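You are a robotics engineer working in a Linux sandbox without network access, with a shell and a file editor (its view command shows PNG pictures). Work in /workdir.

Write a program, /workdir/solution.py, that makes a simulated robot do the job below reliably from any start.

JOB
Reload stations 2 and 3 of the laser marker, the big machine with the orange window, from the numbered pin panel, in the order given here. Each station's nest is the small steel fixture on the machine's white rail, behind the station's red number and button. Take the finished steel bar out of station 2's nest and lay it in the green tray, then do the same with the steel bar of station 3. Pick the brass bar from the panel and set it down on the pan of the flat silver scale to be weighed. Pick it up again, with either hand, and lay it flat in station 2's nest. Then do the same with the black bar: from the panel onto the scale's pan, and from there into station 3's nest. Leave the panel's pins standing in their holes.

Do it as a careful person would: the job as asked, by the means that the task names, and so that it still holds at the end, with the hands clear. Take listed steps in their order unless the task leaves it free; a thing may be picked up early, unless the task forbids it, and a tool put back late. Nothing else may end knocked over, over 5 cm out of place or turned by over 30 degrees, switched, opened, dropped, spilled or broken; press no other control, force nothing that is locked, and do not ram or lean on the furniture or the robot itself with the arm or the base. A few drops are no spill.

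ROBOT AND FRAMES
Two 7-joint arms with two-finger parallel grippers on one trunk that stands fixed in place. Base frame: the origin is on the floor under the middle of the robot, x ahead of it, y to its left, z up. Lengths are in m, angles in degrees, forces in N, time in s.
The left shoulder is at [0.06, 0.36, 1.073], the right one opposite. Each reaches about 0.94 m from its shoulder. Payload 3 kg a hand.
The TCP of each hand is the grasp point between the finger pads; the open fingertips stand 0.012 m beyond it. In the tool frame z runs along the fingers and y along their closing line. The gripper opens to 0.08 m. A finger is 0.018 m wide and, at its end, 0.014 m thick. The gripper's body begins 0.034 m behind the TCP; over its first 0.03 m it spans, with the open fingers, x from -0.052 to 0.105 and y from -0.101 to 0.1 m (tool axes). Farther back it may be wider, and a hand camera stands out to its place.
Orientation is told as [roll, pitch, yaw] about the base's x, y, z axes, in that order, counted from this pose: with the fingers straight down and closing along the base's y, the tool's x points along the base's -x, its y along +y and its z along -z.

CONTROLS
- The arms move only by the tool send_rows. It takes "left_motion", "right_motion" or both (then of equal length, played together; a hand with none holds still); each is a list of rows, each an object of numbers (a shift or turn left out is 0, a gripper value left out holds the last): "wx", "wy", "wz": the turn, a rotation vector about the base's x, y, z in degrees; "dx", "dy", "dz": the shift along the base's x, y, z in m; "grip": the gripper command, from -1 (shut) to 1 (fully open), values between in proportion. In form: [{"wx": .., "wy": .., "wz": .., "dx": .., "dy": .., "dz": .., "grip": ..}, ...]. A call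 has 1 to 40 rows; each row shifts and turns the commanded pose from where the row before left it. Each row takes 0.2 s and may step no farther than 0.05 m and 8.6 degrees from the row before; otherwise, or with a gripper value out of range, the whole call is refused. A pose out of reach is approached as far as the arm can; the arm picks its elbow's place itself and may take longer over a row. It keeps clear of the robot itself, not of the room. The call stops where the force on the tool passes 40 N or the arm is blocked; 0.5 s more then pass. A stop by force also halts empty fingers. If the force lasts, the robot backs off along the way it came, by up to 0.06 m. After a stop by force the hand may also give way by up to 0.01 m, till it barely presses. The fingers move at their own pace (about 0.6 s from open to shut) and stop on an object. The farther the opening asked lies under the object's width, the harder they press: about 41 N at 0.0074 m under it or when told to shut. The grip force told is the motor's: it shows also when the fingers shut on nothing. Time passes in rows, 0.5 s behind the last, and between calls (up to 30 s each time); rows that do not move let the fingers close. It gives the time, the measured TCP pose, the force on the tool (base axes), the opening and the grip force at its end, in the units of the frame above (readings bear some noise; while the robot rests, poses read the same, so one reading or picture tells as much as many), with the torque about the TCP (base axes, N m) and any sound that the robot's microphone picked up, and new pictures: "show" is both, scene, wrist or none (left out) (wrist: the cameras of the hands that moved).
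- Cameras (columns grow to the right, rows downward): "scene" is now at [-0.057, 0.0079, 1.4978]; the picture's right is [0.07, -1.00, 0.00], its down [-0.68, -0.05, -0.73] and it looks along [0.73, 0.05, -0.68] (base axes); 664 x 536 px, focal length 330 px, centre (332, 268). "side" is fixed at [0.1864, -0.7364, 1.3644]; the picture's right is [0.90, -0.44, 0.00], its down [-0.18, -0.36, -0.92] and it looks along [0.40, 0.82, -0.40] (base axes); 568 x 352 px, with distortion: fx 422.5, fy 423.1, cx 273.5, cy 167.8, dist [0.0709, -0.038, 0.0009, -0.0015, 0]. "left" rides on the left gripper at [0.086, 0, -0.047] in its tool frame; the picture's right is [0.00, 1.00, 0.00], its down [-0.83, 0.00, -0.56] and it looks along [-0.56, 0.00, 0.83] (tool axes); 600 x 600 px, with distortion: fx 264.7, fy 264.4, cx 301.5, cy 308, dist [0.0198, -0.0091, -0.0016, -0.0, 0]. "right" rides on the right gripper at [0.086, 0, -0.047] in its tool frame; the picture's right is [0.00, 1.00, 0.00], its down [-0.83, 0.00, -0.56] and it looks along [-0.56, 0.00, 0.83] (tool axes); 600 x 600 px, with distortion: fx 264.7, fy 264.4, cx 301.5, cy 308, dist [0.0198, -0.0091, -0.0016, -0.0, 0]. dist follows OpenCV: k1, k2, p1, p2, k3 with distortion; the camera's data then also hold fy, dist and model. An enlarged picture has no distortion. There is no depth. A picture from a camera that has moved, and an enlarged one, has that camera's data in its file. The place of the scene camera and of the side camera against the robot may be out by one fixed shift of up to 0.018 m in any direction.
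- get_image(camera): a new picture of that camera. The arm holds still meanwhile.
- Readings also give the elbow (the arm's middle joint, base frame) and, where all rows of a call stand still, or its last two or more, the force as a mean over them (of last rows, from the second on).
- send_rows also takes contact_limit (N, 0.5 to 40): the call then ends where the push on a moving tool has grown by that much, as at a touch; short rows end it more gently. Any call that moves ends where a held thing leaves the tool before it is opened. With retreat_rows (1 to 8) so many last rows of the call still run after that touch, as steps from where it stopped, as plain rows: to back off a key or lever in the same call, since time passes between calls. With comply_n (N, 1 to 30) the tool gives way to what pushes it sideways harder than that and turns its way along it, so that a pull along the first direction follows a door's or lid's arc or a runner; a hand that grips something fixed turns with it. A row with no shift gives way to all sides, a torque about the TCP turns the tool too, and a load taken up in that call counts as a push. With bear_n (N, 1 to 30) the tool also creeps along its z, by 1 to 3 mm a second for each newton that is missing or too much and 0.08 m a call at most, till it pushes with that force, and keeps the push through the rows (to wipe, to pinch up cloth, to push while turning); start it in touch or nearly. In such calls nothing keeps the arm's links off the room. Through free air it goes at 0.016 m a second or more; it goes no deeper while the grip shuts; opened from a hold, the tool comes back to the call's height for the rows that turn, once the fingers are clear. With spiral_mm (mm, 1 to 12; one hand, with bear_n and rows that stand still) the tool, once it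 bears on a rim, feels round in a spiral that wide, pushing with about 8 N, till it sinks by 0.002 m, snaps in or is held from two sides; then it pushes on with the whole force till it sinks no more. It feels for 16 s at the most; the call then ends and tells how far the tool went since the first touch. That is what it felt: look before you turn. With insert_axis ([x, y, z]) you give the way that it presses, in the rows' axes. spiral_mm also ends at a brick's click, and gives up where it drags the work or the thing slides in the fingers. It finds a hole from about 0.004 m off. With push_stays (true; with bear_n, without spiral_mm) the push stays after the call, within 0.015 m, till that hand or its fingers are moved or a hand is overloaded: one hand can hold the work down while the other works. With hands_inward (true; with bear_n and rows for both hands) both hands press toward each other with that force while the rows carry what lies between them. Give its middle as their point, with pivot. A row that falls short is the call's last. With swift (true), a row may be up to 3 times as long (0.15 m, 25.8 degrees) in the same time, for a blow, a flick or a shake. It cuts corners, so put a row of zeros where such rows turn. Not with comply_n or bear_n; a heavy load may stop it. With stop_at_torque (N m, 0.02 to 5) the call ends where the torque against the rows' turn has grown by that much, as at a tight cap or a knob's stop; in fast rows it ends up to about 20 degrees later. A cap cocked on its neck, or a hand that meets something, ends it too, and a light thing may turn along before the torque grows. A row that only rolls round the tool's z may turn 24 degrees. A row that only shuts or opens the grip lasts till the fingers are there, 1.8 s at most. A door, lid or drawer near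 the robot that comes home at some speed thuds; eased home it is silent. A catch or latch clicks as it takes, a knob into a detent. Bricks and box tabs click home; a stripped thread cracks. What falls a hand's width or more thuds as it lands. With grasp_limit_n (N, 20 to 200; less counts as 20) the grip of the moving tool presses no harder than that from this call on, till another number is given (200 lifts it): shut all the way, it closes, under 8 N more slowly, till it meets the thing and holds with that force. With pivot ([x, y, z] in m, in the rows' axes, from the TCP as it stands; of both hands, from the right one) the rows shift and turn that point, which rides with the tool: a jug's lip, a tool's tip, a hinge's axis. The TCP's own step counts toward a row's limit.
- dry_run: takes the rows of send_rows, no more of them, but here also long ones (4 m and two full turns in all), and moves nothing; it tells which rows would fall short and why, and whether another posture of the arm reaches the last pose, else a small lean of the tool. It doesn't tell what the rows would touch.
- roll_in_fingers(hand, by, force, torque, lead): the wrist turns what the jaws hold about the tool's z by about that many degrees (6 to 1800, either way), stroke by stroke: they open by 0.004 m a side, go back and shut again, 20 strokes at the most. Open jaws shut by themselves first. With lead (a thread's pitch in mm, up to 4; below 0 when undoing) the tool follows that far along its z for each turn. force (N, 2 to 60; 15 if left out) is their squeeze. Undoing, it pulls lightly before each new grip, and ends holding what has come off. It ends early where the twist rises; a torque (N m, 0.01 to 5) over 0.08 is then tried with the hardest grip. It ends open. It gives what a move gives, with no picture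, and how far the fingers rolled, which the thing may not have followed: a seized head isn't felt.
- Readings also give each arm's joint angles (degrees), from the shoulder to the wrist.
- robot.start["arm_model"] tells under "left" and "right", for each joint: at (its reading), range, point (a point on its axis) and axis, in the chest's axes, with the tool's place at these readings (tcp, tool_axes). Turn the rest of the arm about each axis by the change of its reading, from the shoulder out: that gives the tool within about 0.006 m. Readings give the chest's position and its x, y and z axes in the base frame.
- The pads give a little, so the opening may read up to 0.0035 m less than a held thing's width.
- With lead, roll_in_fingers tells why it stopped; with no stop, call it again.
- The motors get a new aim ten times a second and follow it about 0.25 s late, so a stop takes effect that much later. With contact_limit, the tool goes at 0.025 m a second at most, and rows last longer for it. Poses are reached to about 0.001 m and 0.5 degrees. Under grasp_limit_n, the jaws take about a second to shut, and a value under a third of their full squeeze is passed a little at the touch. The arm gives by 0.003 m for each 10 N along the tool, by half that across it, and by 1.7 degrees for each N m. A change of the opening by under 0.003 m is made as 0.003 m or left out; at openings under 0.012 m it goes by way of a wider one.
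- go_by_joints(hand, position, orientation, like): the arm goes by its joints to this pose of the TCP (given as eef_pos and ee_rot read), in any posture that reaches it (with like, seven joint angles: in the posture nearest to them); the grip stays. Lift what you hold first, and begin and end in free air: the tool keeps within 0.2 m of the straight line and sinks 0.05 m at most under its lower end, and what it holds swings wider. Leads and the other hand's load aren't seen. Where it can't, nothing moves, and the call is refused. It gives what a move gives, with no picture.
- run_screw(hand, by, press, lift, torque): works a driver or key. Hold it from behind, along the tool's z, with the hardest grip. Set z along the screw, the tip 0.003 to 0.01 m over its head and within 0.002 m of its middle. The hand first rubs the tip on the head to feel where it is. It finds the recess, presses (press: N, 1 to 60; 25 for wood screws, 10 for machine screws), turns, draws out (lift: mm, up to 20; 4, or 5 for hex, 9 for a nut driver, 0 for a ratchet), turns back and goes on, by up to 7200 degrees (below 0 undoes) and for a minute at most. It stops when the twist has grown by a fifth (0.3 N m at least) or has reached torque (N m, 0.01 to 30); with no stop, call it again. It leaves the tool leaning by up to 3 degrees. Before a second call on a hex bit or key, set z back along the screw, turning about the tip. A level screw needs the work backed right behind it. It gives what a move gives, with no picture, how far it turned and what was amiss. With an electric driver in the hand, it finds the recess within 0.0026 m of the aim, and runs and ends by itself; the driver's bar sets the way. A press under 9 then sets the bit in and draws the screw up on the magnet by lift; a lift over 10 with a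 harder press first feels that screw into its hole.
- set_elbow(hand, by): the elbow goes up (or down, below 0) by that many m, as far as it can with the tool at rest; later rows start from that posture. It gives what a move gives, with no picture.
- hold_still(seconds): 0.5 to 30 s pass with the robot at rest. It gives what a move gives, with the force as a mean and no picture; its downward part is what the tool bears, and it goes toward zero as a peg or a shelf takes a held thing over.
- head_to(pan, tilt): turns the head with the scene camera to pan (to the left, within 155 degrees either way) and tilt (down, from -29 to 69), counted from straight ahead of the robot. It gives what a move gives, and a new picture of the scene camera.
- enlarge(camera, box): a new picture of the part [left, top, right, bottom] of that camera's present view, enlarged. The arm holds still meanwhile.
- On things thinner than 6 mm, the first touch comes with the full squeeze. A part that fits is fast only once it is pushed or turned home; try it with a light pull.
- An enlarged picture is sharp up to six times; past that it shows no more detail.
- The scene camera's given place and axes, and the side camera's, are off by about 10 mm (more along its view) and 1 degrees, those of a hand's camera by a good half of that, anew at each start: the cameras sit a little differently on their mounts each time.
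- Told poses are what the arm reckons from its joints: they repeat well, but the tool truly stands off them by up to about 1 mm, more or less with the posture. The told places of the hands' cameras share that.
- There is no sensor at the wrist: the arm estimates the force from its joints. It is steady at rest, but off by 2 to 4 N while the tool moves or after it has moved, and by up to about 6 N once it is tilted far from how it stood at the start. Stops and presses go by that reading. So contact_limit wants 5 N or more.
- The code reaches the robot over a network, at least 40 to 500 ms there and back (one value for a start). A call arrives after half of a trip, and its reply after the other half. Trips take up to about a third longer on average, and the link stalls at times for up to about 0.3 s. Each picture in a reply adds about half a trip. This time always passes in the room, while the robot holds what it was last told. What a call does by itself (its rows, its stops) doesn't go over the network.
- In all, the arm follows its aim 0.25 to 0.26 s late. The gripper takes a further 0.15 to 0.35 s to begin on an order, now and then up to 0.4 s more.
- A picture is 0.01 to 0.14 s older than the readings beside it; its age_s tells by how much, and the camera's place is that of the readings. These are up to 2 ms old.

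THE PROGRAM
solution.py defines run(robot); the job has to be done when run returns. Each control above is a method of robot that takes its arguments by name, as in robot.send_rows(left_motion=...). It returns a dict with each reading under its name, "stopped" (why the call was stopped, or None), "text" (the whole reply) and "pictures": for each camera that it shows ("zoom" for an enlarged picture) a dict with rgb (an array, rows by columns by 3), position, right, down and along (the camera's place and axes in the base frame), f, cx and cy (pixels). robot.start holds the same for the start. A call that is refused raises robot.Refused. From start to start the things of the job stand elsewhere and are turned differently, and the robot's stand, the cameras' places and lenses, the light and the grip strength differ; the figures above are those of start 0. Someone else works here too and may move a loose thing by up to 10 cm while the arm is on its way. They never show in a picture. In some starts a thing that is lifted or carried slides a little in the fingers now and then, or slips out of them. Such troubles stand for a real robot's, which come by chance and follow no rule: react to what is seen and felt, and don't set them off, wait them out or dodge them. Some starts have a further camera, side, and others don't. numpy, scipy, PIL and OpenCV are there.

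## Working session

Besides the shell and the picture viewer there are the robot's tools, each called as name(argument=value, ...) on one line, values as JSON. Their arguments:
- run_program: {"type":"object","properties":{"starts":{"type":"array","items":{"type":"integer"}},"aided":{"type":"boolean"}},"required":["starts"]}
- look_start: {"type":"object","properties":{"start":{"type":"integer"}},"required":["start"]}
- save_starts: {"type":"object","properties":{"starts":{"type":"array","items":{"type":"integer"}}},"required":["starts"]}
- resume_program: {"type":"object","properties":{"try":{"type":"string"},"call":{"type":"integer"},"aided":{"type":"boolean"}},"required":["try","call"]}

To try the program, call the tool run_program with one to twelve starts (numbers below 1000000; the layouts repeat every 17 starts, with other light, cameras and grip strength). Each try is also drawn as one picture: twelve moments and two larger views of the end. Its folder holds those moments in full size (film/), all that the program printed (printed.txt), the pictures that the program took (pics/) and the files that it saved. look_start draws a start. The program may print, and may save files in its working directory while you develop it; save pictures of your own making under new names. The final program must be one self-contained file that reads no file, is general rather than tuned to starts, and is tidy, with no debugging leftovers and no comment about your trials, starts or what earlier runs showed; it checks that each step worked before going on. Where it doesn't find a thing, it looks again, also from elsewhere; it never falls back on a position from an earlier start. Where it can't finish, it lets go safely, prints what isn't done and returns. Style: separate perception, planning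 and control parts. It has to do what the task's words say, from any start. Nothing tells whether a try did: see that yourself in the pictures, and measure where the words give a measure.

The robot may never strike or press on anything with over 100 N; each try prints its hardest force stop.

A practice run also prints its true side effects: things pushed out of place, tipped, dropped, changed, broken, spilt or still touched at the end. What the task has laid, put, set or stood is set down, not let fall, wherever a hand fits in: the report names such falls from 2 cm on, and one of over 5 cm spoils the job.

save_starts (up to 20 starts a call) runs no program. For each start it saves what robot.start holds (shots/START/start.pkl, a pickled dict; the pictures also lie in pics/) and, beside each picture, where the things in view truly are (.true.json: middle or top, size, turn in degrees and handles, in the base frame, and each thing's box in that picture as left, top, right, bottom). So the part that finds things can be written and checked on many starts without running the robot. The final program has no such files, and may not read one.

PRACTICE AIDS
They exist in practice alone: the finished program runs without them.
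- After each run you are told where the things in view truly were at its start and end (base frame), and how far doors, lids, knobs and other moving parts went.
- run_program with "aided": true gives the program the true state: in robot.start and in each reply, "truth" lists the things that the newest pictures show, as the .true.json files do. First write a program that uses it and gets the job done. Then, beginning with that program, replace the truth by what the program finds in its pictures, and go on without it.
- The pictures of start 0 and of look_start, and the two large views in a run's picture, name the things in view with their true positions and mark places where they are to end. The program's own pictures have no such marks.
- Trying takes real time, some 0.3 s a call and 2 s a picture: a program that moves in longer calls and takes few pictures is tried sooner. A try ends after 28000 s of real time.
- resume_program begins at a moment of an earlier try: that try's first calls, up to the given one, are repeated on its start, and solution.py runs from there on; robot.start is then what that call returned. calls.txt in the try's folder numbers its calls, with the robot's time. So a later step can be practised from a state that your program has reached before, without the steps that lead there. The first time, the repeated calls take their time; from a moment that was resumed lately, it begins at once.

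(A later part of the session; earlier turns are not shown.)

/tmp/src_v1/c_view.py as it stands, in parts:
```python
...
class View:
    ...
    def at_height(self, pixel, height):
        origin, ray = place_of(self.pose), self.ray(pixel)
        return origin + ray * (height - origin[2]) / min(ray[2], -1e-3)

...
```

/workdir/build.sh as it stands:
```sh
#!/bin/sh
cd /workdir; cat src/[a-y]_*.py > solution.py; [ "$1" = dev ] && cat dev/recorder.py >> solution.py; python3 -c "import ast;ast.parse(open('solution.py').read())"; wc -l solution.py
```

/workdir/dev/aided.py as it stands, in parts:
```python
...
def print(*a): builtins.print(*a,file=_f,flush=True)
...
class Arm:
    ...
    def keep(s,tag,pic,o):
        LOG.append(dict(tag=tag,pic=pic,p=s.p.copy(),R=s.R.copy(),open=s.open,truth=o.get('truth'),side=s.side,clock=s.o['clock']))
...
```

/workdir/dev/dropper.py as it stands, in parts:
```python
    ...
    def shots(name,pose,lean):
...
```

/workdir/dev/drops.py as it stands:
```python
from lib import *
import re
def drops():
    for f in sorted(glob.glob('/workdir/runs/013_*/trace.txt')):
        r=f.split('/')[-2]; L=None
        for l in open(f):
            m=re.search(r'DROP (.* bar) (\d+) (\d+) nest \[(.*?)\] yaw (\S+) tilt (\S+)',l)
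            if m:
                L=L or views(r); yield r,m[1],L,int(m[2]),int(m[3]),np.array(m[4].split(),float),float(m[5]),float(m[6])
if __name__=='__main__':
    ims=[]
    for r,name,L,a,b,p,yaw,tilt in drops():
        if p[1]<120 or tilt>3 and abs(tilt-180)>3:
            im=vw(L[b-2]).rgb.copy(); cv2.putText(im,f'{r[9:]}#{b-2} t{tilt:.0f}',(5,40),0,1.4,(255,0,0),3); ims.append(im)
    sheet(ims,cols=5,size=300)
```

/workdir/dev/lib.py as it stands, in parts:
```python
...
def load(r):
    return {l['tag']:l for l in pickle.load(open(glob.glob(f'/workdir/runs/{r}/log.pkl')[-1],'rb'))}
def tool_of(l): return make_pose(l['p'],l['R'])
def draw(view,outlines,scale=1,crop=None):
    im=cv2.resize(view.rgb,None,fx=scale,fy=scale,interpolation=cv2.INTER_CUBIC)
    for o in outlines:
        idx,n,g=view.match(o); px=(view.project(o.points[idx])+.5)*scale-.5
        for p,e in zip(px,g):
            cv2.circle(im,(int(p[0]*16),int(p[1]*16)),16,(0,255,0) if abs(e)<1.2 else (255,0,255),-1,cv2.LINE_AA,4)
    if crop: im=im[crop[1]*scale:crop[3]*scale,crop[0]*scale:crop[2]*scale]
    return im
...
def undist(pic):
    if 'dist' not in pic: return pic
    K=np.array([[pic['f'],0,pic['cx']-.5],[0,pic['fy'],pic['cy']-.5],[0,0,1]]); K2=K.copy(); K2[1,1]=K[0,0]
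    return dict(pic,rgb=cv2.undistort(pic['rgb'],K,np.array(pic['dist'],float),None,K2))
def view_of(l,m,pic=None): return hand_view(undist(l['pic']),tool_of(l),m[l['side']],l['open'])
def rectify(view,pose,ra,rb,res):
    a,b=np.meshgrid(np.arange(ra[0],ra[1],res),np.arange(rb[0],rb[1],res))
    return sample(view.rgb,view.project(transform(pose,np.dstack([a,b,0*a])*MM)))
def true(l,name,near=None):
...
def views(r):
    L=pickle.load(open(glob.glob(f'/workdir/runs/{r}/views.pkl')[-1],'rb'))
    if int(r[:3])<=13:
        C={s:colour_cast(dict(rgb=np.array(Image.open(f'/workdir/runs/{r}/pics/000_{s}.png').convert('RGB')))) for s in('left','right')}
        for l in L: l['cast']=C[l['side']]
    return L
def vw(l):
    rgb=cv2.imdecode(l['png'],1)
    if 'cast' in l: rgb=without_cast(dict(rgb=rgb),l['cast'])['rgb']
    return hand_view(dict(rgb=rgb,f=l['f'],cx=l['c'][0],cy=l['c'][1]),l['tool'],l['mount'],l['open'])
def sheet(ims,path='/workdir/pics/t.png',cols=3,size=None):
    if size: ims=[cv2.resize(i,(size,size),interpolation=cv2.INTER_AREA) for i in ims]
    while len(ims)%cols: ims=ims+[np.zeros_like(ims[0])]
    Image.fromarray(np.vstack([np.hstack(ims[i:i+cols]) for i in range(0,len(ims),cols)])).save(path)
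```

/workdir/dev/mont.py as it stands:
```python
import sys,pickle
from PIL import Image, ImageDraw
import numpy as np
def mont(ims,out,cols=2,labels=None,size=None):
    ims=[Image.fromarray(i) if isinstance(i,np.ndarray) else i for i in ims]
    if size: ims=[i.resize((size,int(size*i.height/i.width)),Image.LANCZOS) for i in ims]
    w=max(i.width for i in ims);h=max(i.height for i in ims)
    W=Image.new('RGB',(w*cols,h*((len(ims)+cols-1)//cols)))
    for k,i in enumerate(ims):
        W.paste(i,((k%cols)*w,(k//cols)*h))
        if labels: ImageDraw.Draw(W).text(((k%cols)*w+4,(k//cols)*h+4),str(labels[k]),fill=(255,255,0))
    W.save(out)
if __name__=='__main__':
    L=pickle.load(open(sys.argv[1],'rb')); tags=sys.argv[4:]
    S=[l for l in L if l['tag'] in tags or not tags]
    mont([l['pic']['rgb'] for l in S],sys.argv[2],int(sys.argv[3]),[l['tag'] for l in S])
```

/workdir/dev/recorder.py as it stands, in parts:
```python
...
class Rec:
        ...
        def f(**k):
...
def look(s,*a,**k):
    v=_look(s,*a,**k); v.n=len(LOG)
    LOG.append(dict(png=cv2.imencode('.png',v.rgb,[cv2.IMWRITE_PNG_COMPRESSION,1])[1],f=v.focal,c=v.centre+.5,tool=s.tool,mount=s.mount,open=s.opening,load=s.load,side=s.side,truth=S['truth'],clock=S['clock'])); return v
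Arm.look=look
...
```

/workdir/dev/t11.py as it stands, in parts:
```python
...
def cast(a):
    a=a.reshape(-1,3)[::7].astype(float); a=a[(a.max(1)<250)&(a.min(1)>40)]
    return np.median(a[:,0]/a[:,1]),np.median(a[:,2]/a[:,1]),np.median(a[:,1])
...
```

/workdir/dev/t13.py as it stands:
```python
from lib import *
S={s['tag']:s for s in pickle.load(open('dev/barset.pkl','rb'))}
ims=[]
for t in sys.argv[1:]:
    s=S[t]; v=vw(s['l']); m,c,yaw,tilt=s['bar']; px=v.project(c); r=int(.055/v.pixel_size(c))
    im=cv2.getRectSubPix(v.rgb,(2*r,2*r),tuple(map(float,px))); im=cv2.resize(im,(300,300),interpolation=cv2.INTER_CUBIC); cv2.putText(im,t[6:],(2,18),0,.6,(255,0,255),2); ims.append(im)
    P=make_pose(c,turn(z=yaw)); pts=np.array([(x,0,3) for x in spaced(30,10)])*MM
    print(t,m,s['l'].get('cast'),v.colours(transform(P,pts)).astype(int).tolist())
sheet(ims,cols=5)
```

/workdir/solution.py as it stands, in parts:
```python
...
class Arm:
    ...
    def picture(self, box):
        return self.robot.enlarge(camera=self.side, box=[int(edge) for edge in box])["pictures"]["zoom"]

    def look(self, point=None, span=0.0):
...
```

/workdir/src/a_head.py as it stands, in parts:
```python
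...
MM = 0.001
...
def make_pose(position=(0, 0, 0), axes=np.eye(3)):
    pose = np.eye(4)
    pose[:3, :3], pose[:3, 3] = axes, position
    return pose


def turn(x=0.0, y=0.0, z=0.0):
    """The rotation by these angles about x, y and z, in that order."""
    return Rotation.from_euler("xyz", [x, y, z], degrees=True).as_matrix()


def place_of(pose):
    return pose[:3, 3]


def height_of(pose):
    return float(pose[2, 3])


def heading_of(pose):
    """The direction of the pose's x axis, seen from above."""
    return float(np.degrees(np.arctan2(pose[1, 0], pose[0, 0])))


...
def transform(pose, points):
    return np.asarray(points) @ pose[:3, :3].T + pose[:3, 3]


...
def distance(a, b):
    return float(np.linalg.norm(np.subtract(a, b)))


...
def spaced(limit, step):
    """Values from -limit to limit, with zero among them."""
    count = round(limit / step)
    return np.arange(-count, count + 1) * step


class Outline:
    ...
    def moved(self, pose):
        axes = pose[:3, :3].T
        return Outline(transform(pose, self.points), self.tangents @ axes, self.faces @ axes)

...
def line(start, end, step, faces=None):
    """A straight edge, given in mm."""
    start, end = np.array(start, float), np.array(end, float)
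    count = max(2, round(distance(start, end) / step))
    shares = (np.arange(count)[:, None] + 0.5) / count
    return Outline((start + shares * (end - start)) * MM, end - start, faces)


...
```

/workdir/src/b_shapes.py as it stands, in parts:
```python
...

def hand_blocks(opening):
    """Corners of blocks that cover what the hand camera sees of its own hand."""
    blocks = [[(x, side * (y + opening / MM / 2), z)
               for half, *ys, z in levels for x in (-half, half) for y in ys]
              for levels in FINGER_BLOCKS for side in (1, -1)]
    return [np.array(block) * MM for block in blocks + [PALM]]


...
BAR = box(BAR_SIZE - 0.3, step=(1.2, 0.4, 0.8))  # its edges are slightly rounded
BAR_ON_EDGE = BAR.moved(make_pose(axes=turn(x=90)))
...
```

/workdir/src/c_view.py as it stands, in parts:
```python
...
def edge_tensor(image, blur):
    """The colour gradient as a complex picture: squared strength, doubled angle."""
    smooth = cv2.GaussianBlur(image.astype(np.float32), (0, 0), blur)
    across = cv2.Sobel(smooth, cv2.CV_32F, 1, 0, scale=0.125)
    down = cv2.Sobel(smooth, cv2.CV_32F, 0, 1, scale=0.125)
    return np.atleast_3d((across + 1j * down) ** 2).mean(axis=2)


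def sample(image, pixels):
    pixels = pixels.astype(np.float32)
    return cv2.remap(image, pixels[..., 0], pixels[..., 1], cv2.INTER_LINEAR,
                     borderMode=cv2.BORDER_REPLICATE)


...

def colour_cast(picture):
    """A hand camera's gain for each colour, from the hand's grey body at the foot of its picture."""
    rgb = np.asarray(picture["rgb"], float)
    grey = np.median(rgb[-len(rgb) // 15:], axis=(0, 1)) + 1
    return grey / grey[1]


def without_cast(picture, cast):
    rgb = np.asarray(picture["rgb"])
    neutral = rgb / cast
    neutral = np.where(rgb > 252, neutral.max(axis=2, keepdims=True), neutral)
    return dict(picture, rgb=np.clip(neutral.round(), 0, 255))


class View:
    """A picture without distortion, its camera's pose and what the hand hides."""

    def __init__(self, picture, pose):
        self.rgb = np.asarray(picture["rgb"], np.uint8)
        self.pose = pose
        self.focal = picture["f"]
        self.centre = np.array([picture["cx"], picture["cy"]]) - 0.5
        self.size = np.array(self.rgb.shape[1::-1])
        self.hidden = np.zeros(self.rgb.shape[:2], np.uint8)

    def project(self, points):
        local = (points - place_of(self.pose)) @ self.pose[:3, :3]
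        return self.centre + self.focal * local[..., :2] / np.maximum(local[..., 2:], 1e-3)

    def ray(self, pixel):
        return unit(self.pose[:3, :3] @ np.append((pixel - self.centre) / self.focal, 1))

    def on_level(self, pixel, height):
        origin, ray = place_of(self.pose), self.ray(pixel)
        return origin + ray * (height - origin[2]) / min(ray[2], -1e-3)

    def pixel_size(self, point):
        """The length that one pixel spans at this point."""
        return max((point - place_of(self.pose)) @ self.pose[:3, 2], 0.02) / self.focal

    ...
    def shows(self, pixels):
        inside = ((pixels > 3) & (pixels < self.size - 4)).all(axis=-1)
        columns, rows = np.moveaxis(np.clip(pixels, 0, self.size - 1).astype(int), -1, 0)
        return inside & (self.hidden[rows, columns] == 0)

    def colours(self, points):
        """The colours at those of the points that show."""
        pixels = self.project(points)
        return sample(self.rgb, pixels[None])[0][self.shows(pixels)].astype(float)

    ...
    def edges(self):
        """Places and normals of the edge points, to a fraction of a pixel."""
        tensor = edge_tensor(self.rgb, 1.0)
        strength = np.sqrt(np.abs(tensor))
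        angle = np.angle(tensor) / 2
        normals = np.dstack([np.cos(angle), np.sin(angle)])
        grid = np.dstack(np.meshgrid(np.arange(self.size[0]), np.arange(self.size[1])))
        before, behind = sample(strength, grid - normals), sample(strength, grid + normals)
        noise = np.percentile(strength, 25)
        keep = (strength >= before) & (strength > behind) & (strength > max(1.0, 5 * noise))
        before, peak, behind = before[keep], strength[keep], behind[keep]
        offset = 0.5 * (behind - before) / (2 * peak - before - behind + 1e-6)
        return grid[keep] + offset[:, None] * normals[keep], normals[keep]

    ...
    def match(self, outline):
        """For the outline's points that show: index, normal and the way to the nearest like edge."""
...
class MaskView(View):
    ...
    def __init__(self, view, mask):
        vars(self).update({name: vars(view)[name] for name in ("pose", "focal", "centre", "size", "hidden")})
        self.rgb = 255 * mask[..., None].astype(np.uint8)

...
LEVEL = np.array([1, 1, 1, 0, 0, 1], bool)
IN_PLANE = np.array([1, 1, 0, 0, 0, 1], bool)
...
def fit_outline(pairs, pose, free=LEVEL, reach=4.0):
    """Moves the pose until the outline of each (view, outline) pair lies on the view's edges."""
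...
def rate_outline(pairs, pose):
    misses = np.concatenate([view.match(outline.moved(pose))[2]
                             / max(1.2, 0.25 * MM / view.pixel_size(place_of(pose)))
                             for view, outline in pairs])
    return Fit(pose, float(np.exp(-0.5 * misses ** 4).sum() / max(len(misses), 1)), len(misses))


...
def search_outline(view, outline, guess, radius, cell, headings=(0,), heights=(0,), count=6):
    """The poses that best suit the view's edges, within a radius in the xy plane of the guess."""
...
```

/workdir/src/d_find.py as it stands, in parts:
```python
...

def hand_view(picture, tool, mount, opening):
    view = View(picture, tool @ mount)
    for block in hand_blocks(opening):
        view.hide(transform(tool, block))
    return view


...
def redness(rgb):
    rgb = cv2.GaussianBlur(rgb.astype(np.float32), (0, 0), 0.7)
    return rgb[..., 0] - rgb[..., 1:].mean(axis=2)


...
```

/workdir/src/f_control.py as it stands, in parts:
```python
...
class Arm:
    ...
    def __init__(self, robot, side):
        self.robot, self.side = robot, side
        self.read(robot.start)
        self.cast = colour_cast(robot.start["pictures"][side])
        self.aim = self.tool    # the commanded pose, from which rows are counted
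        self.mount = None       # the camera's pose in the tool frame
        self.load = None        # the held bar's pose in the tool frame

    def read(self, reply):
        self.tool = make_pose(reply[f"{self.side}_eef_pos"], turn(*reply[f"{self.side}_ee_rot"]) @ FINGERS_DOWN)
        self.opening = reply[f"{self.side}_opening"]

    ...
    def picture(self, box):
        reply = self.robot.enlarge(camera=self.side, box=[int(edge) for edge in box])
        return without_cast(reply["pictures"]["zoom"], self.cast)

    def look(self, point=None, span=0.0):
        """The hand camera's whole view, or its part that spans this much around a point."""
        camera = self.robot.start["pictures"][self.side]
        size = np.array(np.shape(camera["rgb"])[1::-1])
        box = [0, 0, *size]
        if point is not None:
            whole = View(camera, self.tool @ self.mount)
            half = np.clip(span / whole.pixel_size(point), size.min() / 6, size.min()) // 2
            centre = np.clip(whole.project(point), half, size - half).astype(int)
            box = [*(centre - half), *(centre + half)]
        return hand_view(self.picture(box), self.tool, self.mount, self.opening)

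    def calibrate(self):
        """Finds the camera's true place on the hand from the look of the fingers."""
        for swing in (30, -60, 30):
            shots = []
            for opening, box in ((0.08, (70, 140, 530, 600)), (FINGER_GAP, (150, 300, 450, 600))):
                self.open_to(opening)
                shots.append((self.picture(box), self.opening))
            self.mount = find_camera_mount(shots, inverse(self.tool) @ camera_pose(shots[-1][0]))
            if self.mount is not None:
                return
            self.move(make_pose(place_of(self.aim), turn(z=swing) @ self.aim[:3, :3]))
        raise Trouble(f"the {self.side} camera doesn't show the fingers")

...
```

View /workdir/pics/t.png

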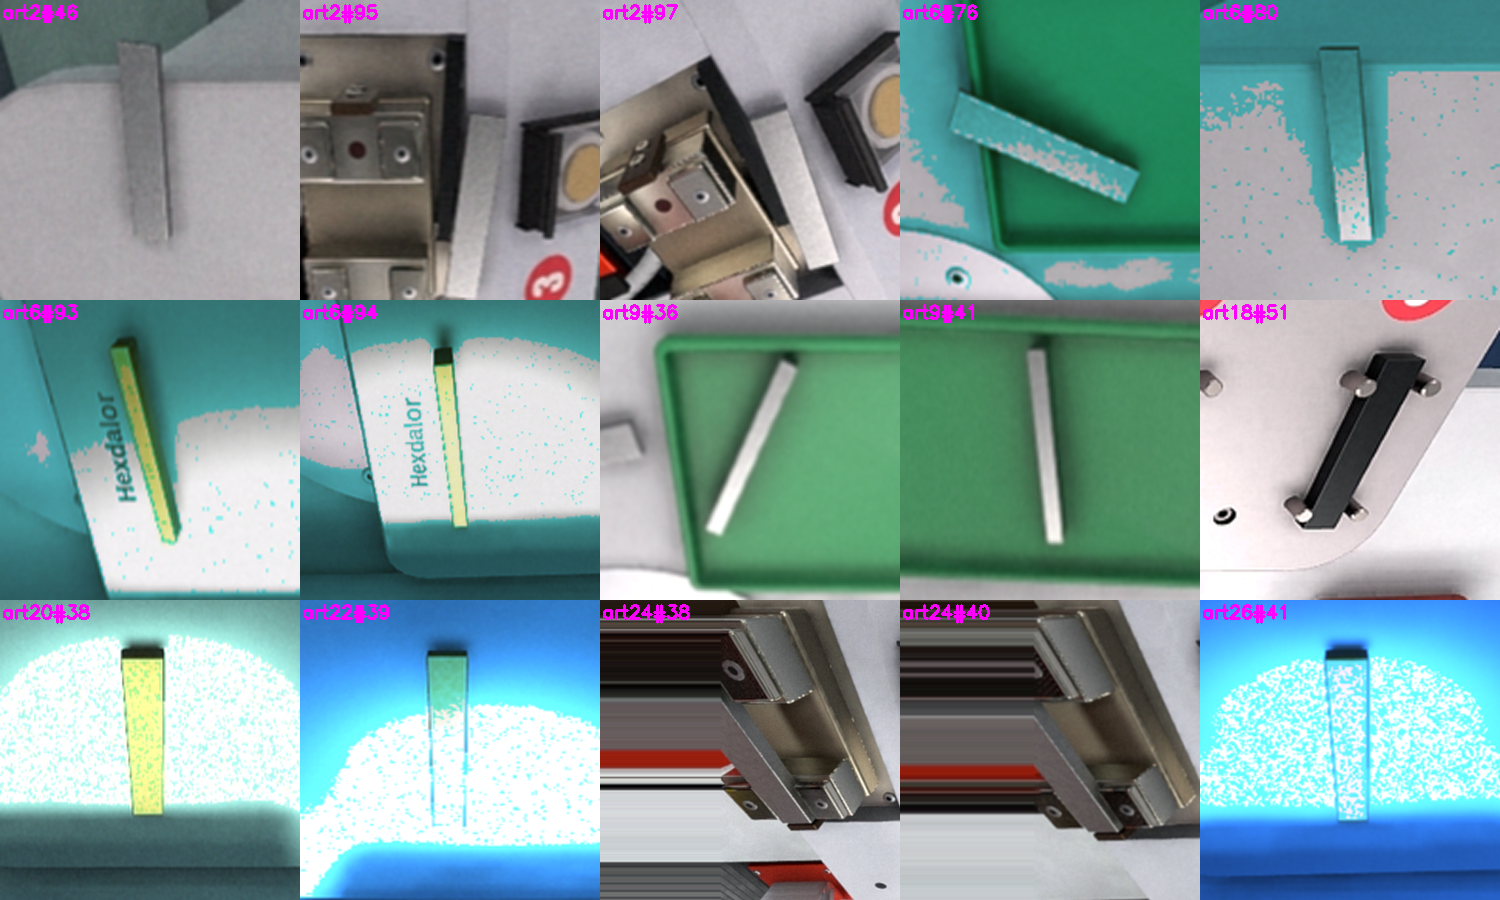

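```bash
cd /workdir; cat > dev/t14.py <<'E'
from lib import *
ims=[]
for r in ['013_start6','012_start20','012_start22','012_start26','013_start2']:
  for s in ('right',):
    im=np.array(Image.open(f'runs/{r}/pics/000_{s}.png').convert('RGB')); ims.append(im); print(r,np.median(im[-40:],axis=(0,1)))
for r,n in [('013_start6',80),('012_start20',38),('012_start22',39),('012_start26',41),('013_start2',46)]:
    ims.append(cv2.imdecode(views(r)[n]['png'],1))
sheet(ims,cols=5,size=300)
E
python3 dev/t14.py
```

```text
013_start6 [238.  70.  55.]
012_start20 [177. 121. 127.]
012_start22 [162.  72.  47.]
012_start26 [183.  75.  40.]
013_start2 [129. 136. 137.]
```

View /workdir/pics/t.png

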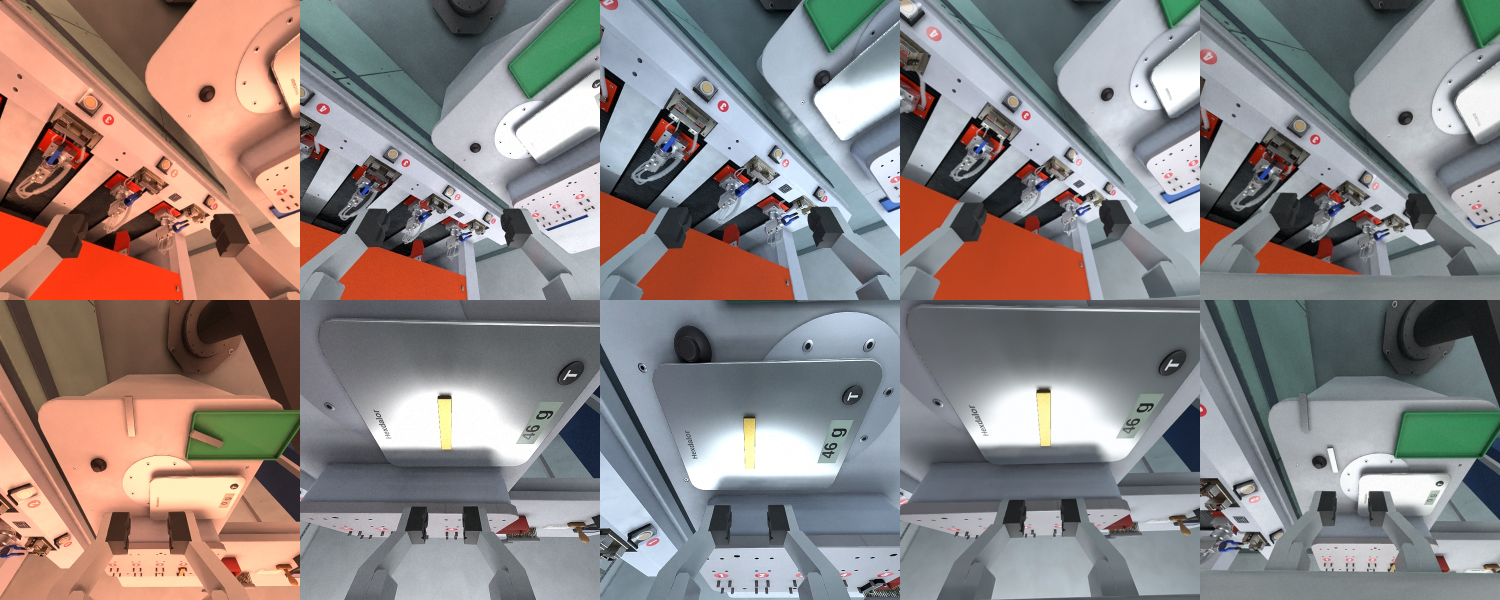

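```bash
cd /workdir; cat > dev/t14.py <<'E'
from lib import *
for r in sorted(glob.glob('runs/01[23]_*')):
    r=r[5:]; L=pickle.load(open(f'runs/{r}/views.pkl','rb'))
    for s in ('left','right'):
        out=[]
        for l in [l for l in L if l['side']==s and l['f']<400][:3]:
            v=View(dict(rgb=cv2.imdecode(l['png'],1),f=l['f'],cx=l['c'][0],cy=l['c'][1]),l['mount'])
            pts=np.array([(9.8,side*(l['open']/MM/2+y-.55*(z+13)),z) for y in(14,16,18) for z in (-9,-11,-13,-15,-17) for side in(1,-1)])*MM
            g=np.median(v.colours(pts),axis=0); 
            a=v.rgb.reshape(-1,3).astype(float)+1; a=a[(a.max(1)<250)&(a[:,1]>90)]; m=np.median(a/a[:,1:2],axis=0)
            out.append('%.2f %.2f (%d) | %.2f %.2f'%(g[0]/g[1],g[2]/g[1],g[1],m[0],m[2]))
        print(r[4:],s[0],'   '.join(out))
E
python3 dev/t14.py
```

```text
start17 l 0.97 1.02 (170) | 0.99 1.03   0.96 1.03 (142) | 1.03 1.02   0.97 1.02 (145) | 0.99 1.03
start17 r 0.96 1.02 (181) | 0.98 1.02   0.95 1.01 (141) | 0.95 1.02   0.95 1.02 (130) | 0.94 1.01
start18 l 0.95 1.02 (191) | 0.96 1.03   0.95 1.03 (180) | 1.02 1.03   0.94 1.02 (178) | 0.97 1.03
start18 r 0.90 1.05 (199) | 0.92 1.06   0.89 1.04 (159) | 0.88 1.05   0.89 1.05 (165) | 0.87 1.05
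start19 l 0.93 1.01 (162) | 0.95 1.02   0.93 1.02 (139) | 0.99 1.01   0.92 1.00 (144) | 0.95 1.02
start19 r 0.95 1.02 (161) | 0.97 1.03   0.94 1.03 (129) | 0.94 1.03   0.93 1.03 (129) | 0.94 1.03
start20 l 0.94 1.04 (134) | 0.96 1.05   0.95 1.06 (119) | 1.00 1.05   0.93 1.04 (113) | 0.97 1.05
start20 r 0.96 1.04 (171) | 0.98 1.05   0.94 1.03 (139) | 0.94 1.04   0.93 1.03 (151) | 0.93 1.04
start21 l 0.94 1.00 (182) | 0.96 1.01   0.94 1.01 (147) | 1.01 1.01   0.93 0.99 (149) | 0.96 1.01
start21 r 0.90 1.05 (174) | 0.92 1.06   0.90 1.05 (154) | 0.90 1.05   0.90 1.05 (151) | 0.90 1.05
start22 l 0.90 1.06 (135) | 0.93 1.07   0.89 1.07 (132) | 0.96 1.07   0.90 1.06 (144) | 0.93 1.07
start22 r 0.88 1.08 (150) | 0.90 1.09   0.88 1.08 (151) | 0.88 1.08   0.88 1.09 (141) | 0.88 1.08
start23 l 0.98 1.01 (173) | 1.00 1.02   0.98 1.03 (144) | 1.05 1.02   0.97 1.01 (172) | 1.00 1.02
start23 r 0.92 1.05 (202) | 0.94 1.05   0.91 1.05 (177) | 0.89 1.05   0.91 1.04 (180) | 0.89 1.05
start24 l 0.94 1.06 (154) | 0.97 1.07
start24 r 0.98 1.02 (180) | 1.01 1.03   1.00 1.04 (167) | 1.01 1.04   0.99 1.03 (176) | 1.01 1.03
start25 l 0.93 1.07 (175) | 0.95 1.08   0.93 1.08 (159) | 1.00 1.07   0.93 1.07 (142) | 0.95 1.08
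start25 r 0.92 1.05 (193) | 0.94 1.06   0.91 1.05 (144) | 0.92 1.05   0.91 1.05 (149) | 0.92 1.05
start26 l 0.93 1.03 (164) | 0.95 1.04   0.93 1.05 (154) | 1.00 1.04   0.92 1.03 (161) | 0.95 1.04
start26 r 0.93 1.04 (173) | 0.95 1.05   0.91 1.03 (133) | 0.92 1.04   0.91 1.03 (137) | 0.91 1.04
start2 l 0.95 1.00 (161) | 0.97 1.01   0.94 1.01 (141) | 1.01 1.01   0.93 1.00 (163) | 0.97 1.01
start2 r 0.94 1.01 (161) | 0.96 1.02   0.93 1.01 (141) | 0.96 1.02   0.93 1.02 (149) | 0.95 1.02
start5 l 0.96 1.04 (144) | 0.98 1.05   0.95 1.04 (120) | 1.01 1.05   0.95 1.04 (127) | 0.98 1.05
start5 r 0.95 1.03 (191) | 0.97 1.03   0.95 1.03 (177) | 0.95 1.03   0.95 1.03 (203) | 0.95 1.03
start6 l 0.98 1.01 (176) | 1.00 1.02   0.98 1.01 (203) | 0.99 1.02   0.98 1.01 (162) | 1.01 1.02
start6 r 1.46 0.80 (142) | 1.49 0.81   1.47 0.80 (164) | 1.42 0.80   1.51 0.81 (141) | 1.49 0.81
start9 l 0.95 1.03 (156) | 0.97 1.04   0.95 1.04 (136) | 1.00 1.04   0.95 1.04 (137) | 0.98 1.04
start9 r 0.96 1.01 (157) | 0.99 1.02   0.97 1.02 (148) | 0.99 1.02   0.96 1.02 (151) | 0.98 1.02
```

```bash
cd /workdir; python3 - <<'E'
import re
def sub(p,a,b):
    s=open(p).read(); assert s.count(a)==1,(p,a,s.count(a)); open(p,'w').write(s.replace(a,b))
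p='src/c_view.py'; s=open(p).read()
sub(p,s[s.index("def colour_cast"):s.index("    def project(self")],'''class View:
    """A picture without distortion, its camera's pose and colour cast, and what the hand hides."""

    def __init__(self, picture, pose, cast=1.0):
        self.raw = np.asarray(picture["rgb"], np.uint8)
        self.pose, self.cast = pose, cast
        self.focal = picture["f"]
        self.centre = np.array([picture["cx"], picture["cy"]]) - 0.5
        self.size = np.array(self.raw.shape[1::-1])
        self.hidden = np.zeros(self.raw.shape[:2], np.uint8)

    @cached_property
    def rgb(self):
        """The picture without its colour cast. A colour that is cut off counts as the strongest."""
        rgb = self.raw / self.cast
        return np.where(self.raw > 245, rgb.max(axis=2, keepdims=True), rgb).astype(np.float32)

''')
sub(p,"edge_tensor(self.rgb, 1.0)","edge_tensor(self.raw, 1.0)")
sub(p,"self.rgb = 255 * mask","self.raw = 255 * mask")
sub(p,"[self.shows(pixels)].astype(float)","[self.shows(pixels)]")
p='src/b_shapes.py'
sub(p,'''def hand_blocks(opening):''','''def shank_points(opening):
    """Points on the grey shanks of the fingers."""
    return np.array([(9.8, side * (opening / MM / 2 + y - 0.55 * z), z)
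                     for y in (7, 9, 11) for z in range(-17, -8, 2) for side in (1, -1)]) * MM


def hand_blocks(opening):''')
p='src/d_find.py'
sub(p,'''def hand_view(picture, tool, mount, opening):
    view = View(picture, tool @ mount)
''','''def find_colour_cast(picture, opening, mount):
    """The hand camera's gain for each colour."""
    grey = np.median(View(picture, mount).colours(shank_points(opening)), axis=0) + 1
    return grey / grey[1]


def hand_view(picture, tool, opening, mount, cast):
    view = View(picture, tool @ mount, cast)
''')
sub(p,"cv2.GaussianBlur(rgb.astype(np.float32), (0, 0), 0.7)","cv2.GaussianBlur(rgb, (0, 0), 0.7)")
p='src/f_control.py'
sub(p,'''        self.cast = colour_cast(robot.start["pictures"][side])\n''','')
sub(p,'''        self.load = None        # the held''','''        self.cast = None        # the camera's gain for each colour
        self.load = None        # the held''')
sub(p,'''        reply = self.robot.enlarge(camera=self.side, box=[int(edge) for edge in box])
        return without_cast(reply["pictures"]["zoom"], self.cast)
''','''        return self.robot.enlarge(camera=self.side, box=[int(edge) for edge in box])["pictures"]["zoom"]
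''')
sub(p,"hand_view(self.picture(box), self.tool, self.mount, self.opening)","hand_view(self.picture(box), self.tool, self.opening, self.mount, self.cast)")
sub(p,'''            if self.mount is not None:
                return''','''            if self.mount is not None:
                self.cast = find_colour_cast(*shots[-1], self.mount)
                return''')
sub(p,"the camera's true place on the hand from","the camera's true place on the hand and its colour cast from")
p='dev/lib.py'; s=open(p).read()
sub(p,s[s.index("    if int(r[:3])<=13"):s.index("def sheet")],'''    C={}
    for l in L:
        if l['side'] not in C: C[l['side']]=find_colour_cast(pic_of(l),l['open'],l['mount'])
        l['cast']=C[l['side']]
    return L
def pic_of(l): return dict(rgb=cv2.imdecode(l['png'],1),f=l['f'],cx=l['c'][0],cy=l['c'][1])
def vw(l): return hand_view(pic_of(l),l['tool'],l['open'],l['mount'],l['cast'])
''')
sub(p,"hand_view(undist(l['pic']),tool_of(l),m[l['side']],l['open'])","hand_view(undist(l['pic']),tool_of(l),l['open'],m[l['side']],find_colour_cast(undist(l['pic']),l['open'],m[l['side']]))")
sub(p,"cv2.resize(view.rgb,","cv2.resize(view.raw,")
sub(p,"sample(view.rgb,","sample(view.raw,")
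sub('dev/recorder.py',"'.png',v.rgb","'.png',v.raw")
E
sed -i 's/\.rgb/.raw/g' dev/sv.py dev/sf.py dev/t13.py dev/drops.py; python3 dev/mkset.py
cat > dev/t15.py <<'E'
"""caches fitted candidates for all views of the bar set"""
from lib import *
import time
from multiprocessing import Pool
cv2.setNumThreads(1)
S=pickle.load(open('dev/barset.pkl','rb'))
def one(s):
    v=vw(s['l']); out=[]
    if s['kind']=='nest': return out
    if s['kind']=='wide':
        if s['drop']: G=[(make_pose([*s['start'][:2],.8995],turn(z=45)),.13,.027)]
        else:
            g=s['args'][1]; G=[(g,s['args'][2],0)]
            if s['bar'] is None: G=[(at_height(g,.8995),.13,.027)]
        swing=90
    elif s['drop']:
        m,c,yaw,tilt=s['bar']; G=[(make_pose(c+[.002,-.002,.003],turn(z=heading_of(s['l']['tool'])+2)),.008,.006)]; swing=9
    else: G=[(s['args'][1],.008,.006)]; swing=9
    for g,rad,lee in G:
        cell = max(0.8 * MM, 1.5 * v.pixel_size(place_of(g)), rad / 120); step=.05*(height_of(v.pose)-height_of(g))
        for edge,shape in enumerate((BAR,BAR_ON_EDGE) if lee else (BAR,)):
            P=search_outline(v,shape,g,rad,cell,spaced(swing,3),spaced(lee,step),200); keep=[]
            for k,p in enumerate(P):
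                px=v.project(transform(p,[(-.035,0,0),(.035,0,0)]))
                if len(keep)<(20 if swing>10 else 6) and all(min(np.abs(px-q).max(),np.abs(px[::-1]-q).max())>3*cell/v.pixel_size(place_of(p)) for q in keep):
                    keep.append(px); out.append((edge,len(keep),fit_outline([(v,shape)],p,LEVEL if lee else IN_PLANE),g,lee))
    return out
with Pool(2) as p: R=p.map(one,S,1)
pickle.dump([[(e,k,f.pose,f.support,f.seen,g,lee) for e,k,f,g,lee in r] for r in R],open('dev/cands.pkl','wb'))
E
export OMP_NUM_THREADS=1 OPENBLAS_NUM_THREADS=1; time python3 dev/t15.py
```

```text
Counter({('close', False, True): 93, ('wide', True, True): 91, ('wide', False, True): 59, ('nest', False, True): 47, ('zoom', True, True): 30, ('close', True, True): 29, ('wide', False, False): 18, ('close', False, False): 12, ('nest', False, False): 1})
real	7m36.120s
user	14m51.965s
sys	0m4.839s
```

```bash
cd /workdir; cat > dev/t16.py <<'E'
from lib import *
from multiprocessing import Pool
cv2.setNumThreads(1)
S=pickle.load(open('dev/barset.pkl','rb')); C=pickle.load(open('dev/cands.pkl','rb'))
def sides(w,h):
    return [line((-33,y,h),(33,y,h),1) for y in(-w,w)]+[line((x,-w+1,h),(x,w-1,h),.4) for x in(-34.85,34.85)]+[line((sx*39,y,h),(sx*52,y,h),1) for y in(-w,w) for sx in(-1,1)]
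SIDES=[sides(6.35,2.85),sides(2.85,6.35)]
def one(i):
    s=S[i]; out=[]
    if not C[i]: return out
    v=vw(s['l'])
    for e,k,P,sup,seen,g,lee in C[i]:
        r=[rate_outline([(v,o)],P) for o in SIDES[e]]; f=[x.support if x.seen>.4*len(o.points) else np.nan for x,o in zip(r,SIDES[e])]
        w,h=((3,3),(1,6.5))[e]
        pts=np.array([[(x,y,h) for x in spaced(31,.5)] for y in(-w,0,w)])*MM; px=v.project(transform(P,pts)); sh=v.shows(px)
        grey=np.where(sh,sample(v.raw,px).mean(2),np.nan); b=np.abs(2*grey[:,4:-4]-grey[:,8:]-grey[:,:-8]); b=b[np.isfinite(b)]
        col=np.median(sample(v.rgb,px)[sh],axis=0) if sh.any() else np.zeros(3)
        lab=None; err=None
        for m,c,yaw,tilt in s['all']:
            edge=45<tilt<135; d=distance(v.project(place_of(P)),v.project(c))*v.pixel_size(c)/MM
            if d<4 and (edge or abs((heading_of(P)-yaw+90)%180-90)<5): lab=m if edge==e else 'x'+m; err=(place_of(P)-c)/MM
            elif d<30 and lab is None and (edge or abs((heading_of(P)-yaw+90)%180-90)<10): lab='near'
        out.append(dict(i=i,tag=s['tag'],kind=s['kind'],e=e,k=k,P=P,sup=sup,seen=seen,f=np.array(f),rms=np.sqrt((b**2).mean()) if len(b)>100 else 99,p80=np.percentile(b,80) if len(b)>100 else 99,col=col,lab=lab,err=err,dz=(height_of(P)-height_of(g))/MM,lee=lee/MM))
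    return out
with Pool(2) as p: R=p.map(one,range(len(S)),4)
pickle.dump(sum(R,[]),open('dev/feat.pkl','wb'))
E
export OMP_NUM_THREADS=1 OPENBLAS_NUM_THREADS=1; time python3 dev/t16.py
cat > dev/t17.py <<'E'
from lib import *
import warnings; warnings.simplefilter('ignore')
F=pickle.load(open('dev/feat.pkl','rb')); F=[f for f in F if abs(f['dz'])<f['lee']+3]
for f in F:
    a=f['f']; f['long']=np.nanmean(a[:2]); f['lmin']=np.nanmin(a[:2]); f['end']=np.nanmean(a[2:4]); f['emin']=np.nanmin(a[2:4]); f['ext']=np.nanmean(a[4:]); f['xmax']=np.nanmax(a[4:]); f['top']=np.nanmean(a[:4])
if __name__=='__main__':
  for kinds in (('wide',),('close','zoom')):
    T={}
    for f in F:
        if f['kind'] in kinds and f['lab'] in('steel','brass','black'):
            k=(f['i'],f['lab'],tuple((place_of(f['P'])[:2]*30).round()))
            if k not in T or f['sup']>T[k]['sup']: T[k]=f
    T=list(T.values()); N=[f for f in F if f['kind'] in kinds and f['lab'] is None and f['sup']>.5 and f['p80']<15]
    print(kinds,len(T),len(N))
    for n in 'sup long lmin end emin top ext xmax rms p80'.split():
        print(n,np.nanpercentile([f[n] for f in T],[0,1,3,10,50,90,97,99,100]),np.nanpercentile([f[n] for f in N],[0,3,10,50,90,97,100]))
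E
python3 dev/t17.py
```

```text
('wide',) 225 737
sup [0.34 0.49 0.58 0.69 0.83 0.94 0.97 0.98 0.99] [0.5  0.5  0.51 0.57 0.67 0.72 0.78]
long [0.35 0.46 0.55 0.74 0.94 1.   1.   1.   1.  ] [0.1  0.25 0.32 0.51 0.85 0.91 1.  ]
lmin [0.01 0.15 0.23 0.55 0.91 1.   1.   1.   1.  ] [0.   0.   0.   0.36 0.74 0.85 1.  ]
end [0.43 0.47 0.5  0.62 0.93 1.   1.   1.   1.  ] [0.   0.   0.17 0.58 0.99 1.   1.  ]
emin [0.   0.   0.   0.29 0.88 1.   1.   1.   1.  ] [0.   0.   0.   0.29 0.99 1.   1.  ]
top [0.44 0.59 0.6  0.71 0.92 0.99 1.   1.   1.  ] [0.26 0.33 0.42 0.59 0.74 0.79 0.92]
ext [0.   0.   0.   0.   0.   0.13 0.2  0.26 0.32] [0.   0.   0.   0.08 0.42 0.5  0.95]
xmax [0.   0.   0.   0.   0.   0.4  0.56 0.71 0.88] [0.   0.   0.   0.25 1.   1.   1.  ]
rms [ 0.99  1.75  2.    2.55  5.23  7.9  33.05 47.6  50.97] [ 1.09  1.91  2.32  6.06 28.18 37.06 71.87]
p80 [ 1.33  2.33  2.57  3.13  6.33  9.   11.   15.28 17.67] [ 1.33  2.33  2.67  5.   11.   13.33 15.  ]
('close', 'zoom') 212 11
sup [0.02 0.43 0.51 0.58 0.85 0.95 0.97 0.97 0.98] [0.51 0.51 0.51 0.64 0.66 0.68 0.69]
long [0.   0.28 0.49 0.59 0.91 0.99 1.   1.   1.  ] [0.54 0.54 0.55 0.57 0.63 0.64 0.65]
lmin [0.   0.   0.03 0.41 0.85 0.99 1.   1.   1.  ] [0.09 0.09 0.09 0.14 0.28 0.3  0.3 ]
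end [0.   0.11 0.4  0.5  0.98 1.   1.   1.   1.  ] [0.   0.   0.   0.06 0.24 0.26 0.28]
emin [0.   0.   0.   0.   0.96 1.   1.   1.   1.  ] [0. 0. 0. 0. 0. 0. 0.]
top [0.07 0.44 0.5  0.59 0.92 0.99 1.   1.   1.  ] [0.28 0.28 0.29 0.33 0.4  0.41 0.41]
ext [0.   0.   0.   0.   0.03 0.11 0.17 0.2  0.3 ] [0.46 0.47 0.48 0.5  0.56 0.64 0.68]
xmax [0.   0.   0.   0.   0.08 0.3  0.41 0.56 0.82] [0.99 0.99 1.   1.   1.   1.   1.  ]
rms [ 1.25  2.22  2.42  2.94  5.94 10.2  15.58 30.03 42.16] [ 5.18  5.29  5.53 10.11 27.29 30.6  32.02]
p80 [ 1.67  1.7   2.    3.33  7.    9.67 11.   11.67 21.67] [5.67 5.77 6.   6.33 8.33 9.03 9.33]
real	0m30.049s
user	0m53.710s
sys	0m3.077s
```

```bash
cd /workdir; cat > dev/t18.py <<'E'
from t17 import *
S=pickle.load(open('dev/barset.pkl','rb'))
for f in F: f['sc']=(f['sup']+f['top'])/2-max(np.nan_to_num(f['ext'])-.15,0)
kinds=sys.argv[1].split(',')
T={}
for f in F:
    if f['kind'] in kinds and f['lab'] in('steel','brass','black'):
        k=(f['i'],f['lab'],tuple((place_of(f['P'])[:2]*30).round()))
        if k not in T or f['sc']>T[k]['sc']: T[k]=f
T=sorted(T.values(),key=lambda f:f['sc']); N={}
for f in sorted(F,key=lambda f:f['sc']):
    if f['kind'] in kinds and f['lab'] is None and f['p80']<15: N[f['i'],f['e'],tuple((place_of(f['P'])[:2]*100).round())]=f
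N=sorted(N.values(),key=lambda f:-f['sc'])
print(np.array([f['sc'] for f in T[:30]]),np.array([f['sc'] for f in N[:40]]))
ims=[]
for f in T[:12]+N[:12]:
    v=vw(S[f['i']]['l']); c=place_of(f['P']); px=v.project(c); r=int(.05/v.pixel_size(c))
    im=cv2.resize(cv2.getRectSubPix(v.raw,(2*r,2*r),tuple(map(float,px))),(250,250),interpolation=cv2.INTER_CUBIC)
    o=(BAR,BAR_ON_EDGE)[f['e']].moved(f['P']); idx,n,g=v.match(o)
    for p,e in zip((v.project(o.points[idx])-px)*125/r+125,g): cv2.circle(im,tuple(p.astype(int)),0,(0,255,0) if abs(e)<1.2 else (255,0,255),-1)
    cv2.putText(im,'%s %.2f e%d'%(f['tag'][9:],f['sc'],f['e']),(2,16),0,.55,(255,0,0),2); ims.append(im)
    print(f['tag'][9:],f['lab'],'%.2f'%f['sup'],f['f'],f['col'].round(),round(f['dz']))
sheet(ims,cols=6)
E
python3 dev/t18.py wide
```

```text
[0.46 0.47 0.51 0.54 0.54 0.57 0.57 0.59 0.6  0.61 0.61 0.62 0.62 0.63 0.65 0.67 0.67 0.68 0.68 0.68 0.68 0.68 0.7  0.71 0.71 0.72 0.72 0.72 0.72 0.72] [0.79 0.79 0.79 0.79 0.78 0.78 0.78 0.77 0.76 0.75 0.75 0.74 0.74 0.74 0.74 0.74 0.73 0.73 0.73 0.73 0.73 0.72 0.72 0.72 0.72 0.72 0.72 0.72 0.71 0.71 0.71 0.71 0.71
 0.7  0.7  0.7  0.7  0.7  0.7  0.7 ]
2#92 brass 0.49 [0.01 0.88 0.85 0.   0.01 0.   0.   0.  ] [246. 209. 121.] 3
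6#94 brass 0.34 [0.24 0.43 0.76 1.   0.   0.   0.   0.  ] [229. 229. 210.] 9
2#86 brass 0.55 [0.95 0.53 0.92 0.   0.28 0.57 0.   0.  ] [119.  91.  44.] 0
2#31 steel 0.48 [0.45 0.54 0.73 0.66 0.   0.   0.   0.  ] [198. 191. 190.] 9
2#53 steel 0.50 [0.33 0.67 0.63 0.71 0.   0.   0.   0.  ] [219. 210. 208.] 27
1#36 steel 0.68 [0.92 0.55 0.01 1.   0.58 0.   0.29 0.08] [261. 253. 240.] 0
9#42 steel 0.41 [0.54 0.43 1.   0.96 0.   0.   0.   0.  ] [130. 134. 129.] 27
2#85 brass 0.61 [0.98 0.61 0.96 0.   0.2  0.54 0.   0.  ] [116.  87.  42.] -11
9#87 black 0.74 [0.89 0.34 1.   0.96 0.53 0.41 0.34 0.  ] [32. 33. 34.] 4
1#34 steel 0.68 [0.88 0.53 0.   0.98 0.37 0.08 0.14 0.15] [268. 268. 268.] 0
9#86 black 0.63 [0.65 0.19 1.   0.96 0.   0.31 0.53 0.  ] [38. 39. 39.] 3
2#56 steel 0.70 [0.9  0.59 0.54 0.96 0.   0.15 0.   0.88] [163. 157. 156.] 15
24#55 None 0.70 [0.63 0.98 0.94 1.   0.   0.   0.   0.  ] [85. 78. 78.] -20
24#55 None 0.73 [0.93 0.48 1.   1.   0.   0.   0.   0.  ] [124. 112. 104.] -24
24#55 None 0.69 [0.73 0.88 1.   0.96 0.   0.   0.   0.  ] [140.  24.  10.] 10
24#59 None 0.77 [0.27 0.94 1.   1.   0.   0.   0.   0.  ] [132. 122. 113.] -28
24#63 None 0.76 [0.31 0.86 1.   1.   0.   0.   0.   0.  ] [126. 116. 108.] -27
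24#61 None 0.77 [0.24 0.92 1.   1.   0.   0.   0.   0.  ] [141. 130. 120.] -28
2#91 None 0.74 [0.9  0.86  nan 0.67  nan 0.29  nan 0.  ] [ 57. 122.  79.] -10
9#86 None 0.78 [0.99 0.13 1.   0.93 0.   0.   0.   0.  ] [127. 116. 108.] -17
2#95 None 0.68 [0.98 0.53 0.93 0.92 0.   0.   0.   0.  ] [159.  34.  17.] 6
24#61 None 0.67 [0.42 0.92 1.   1.   0.33 0.   0.   0.  ] [191.  41.  24.] 20
2#96 None 0.67 [0.99 0.53 0.93 0.88 0.   0.   0.   0.  ] [168.  35.  18.] 14
24#59 None 0.66 [1.   0.33 1.   0.92 0.   0.   0.   0.  ] [184.  40.  23.] 2
```

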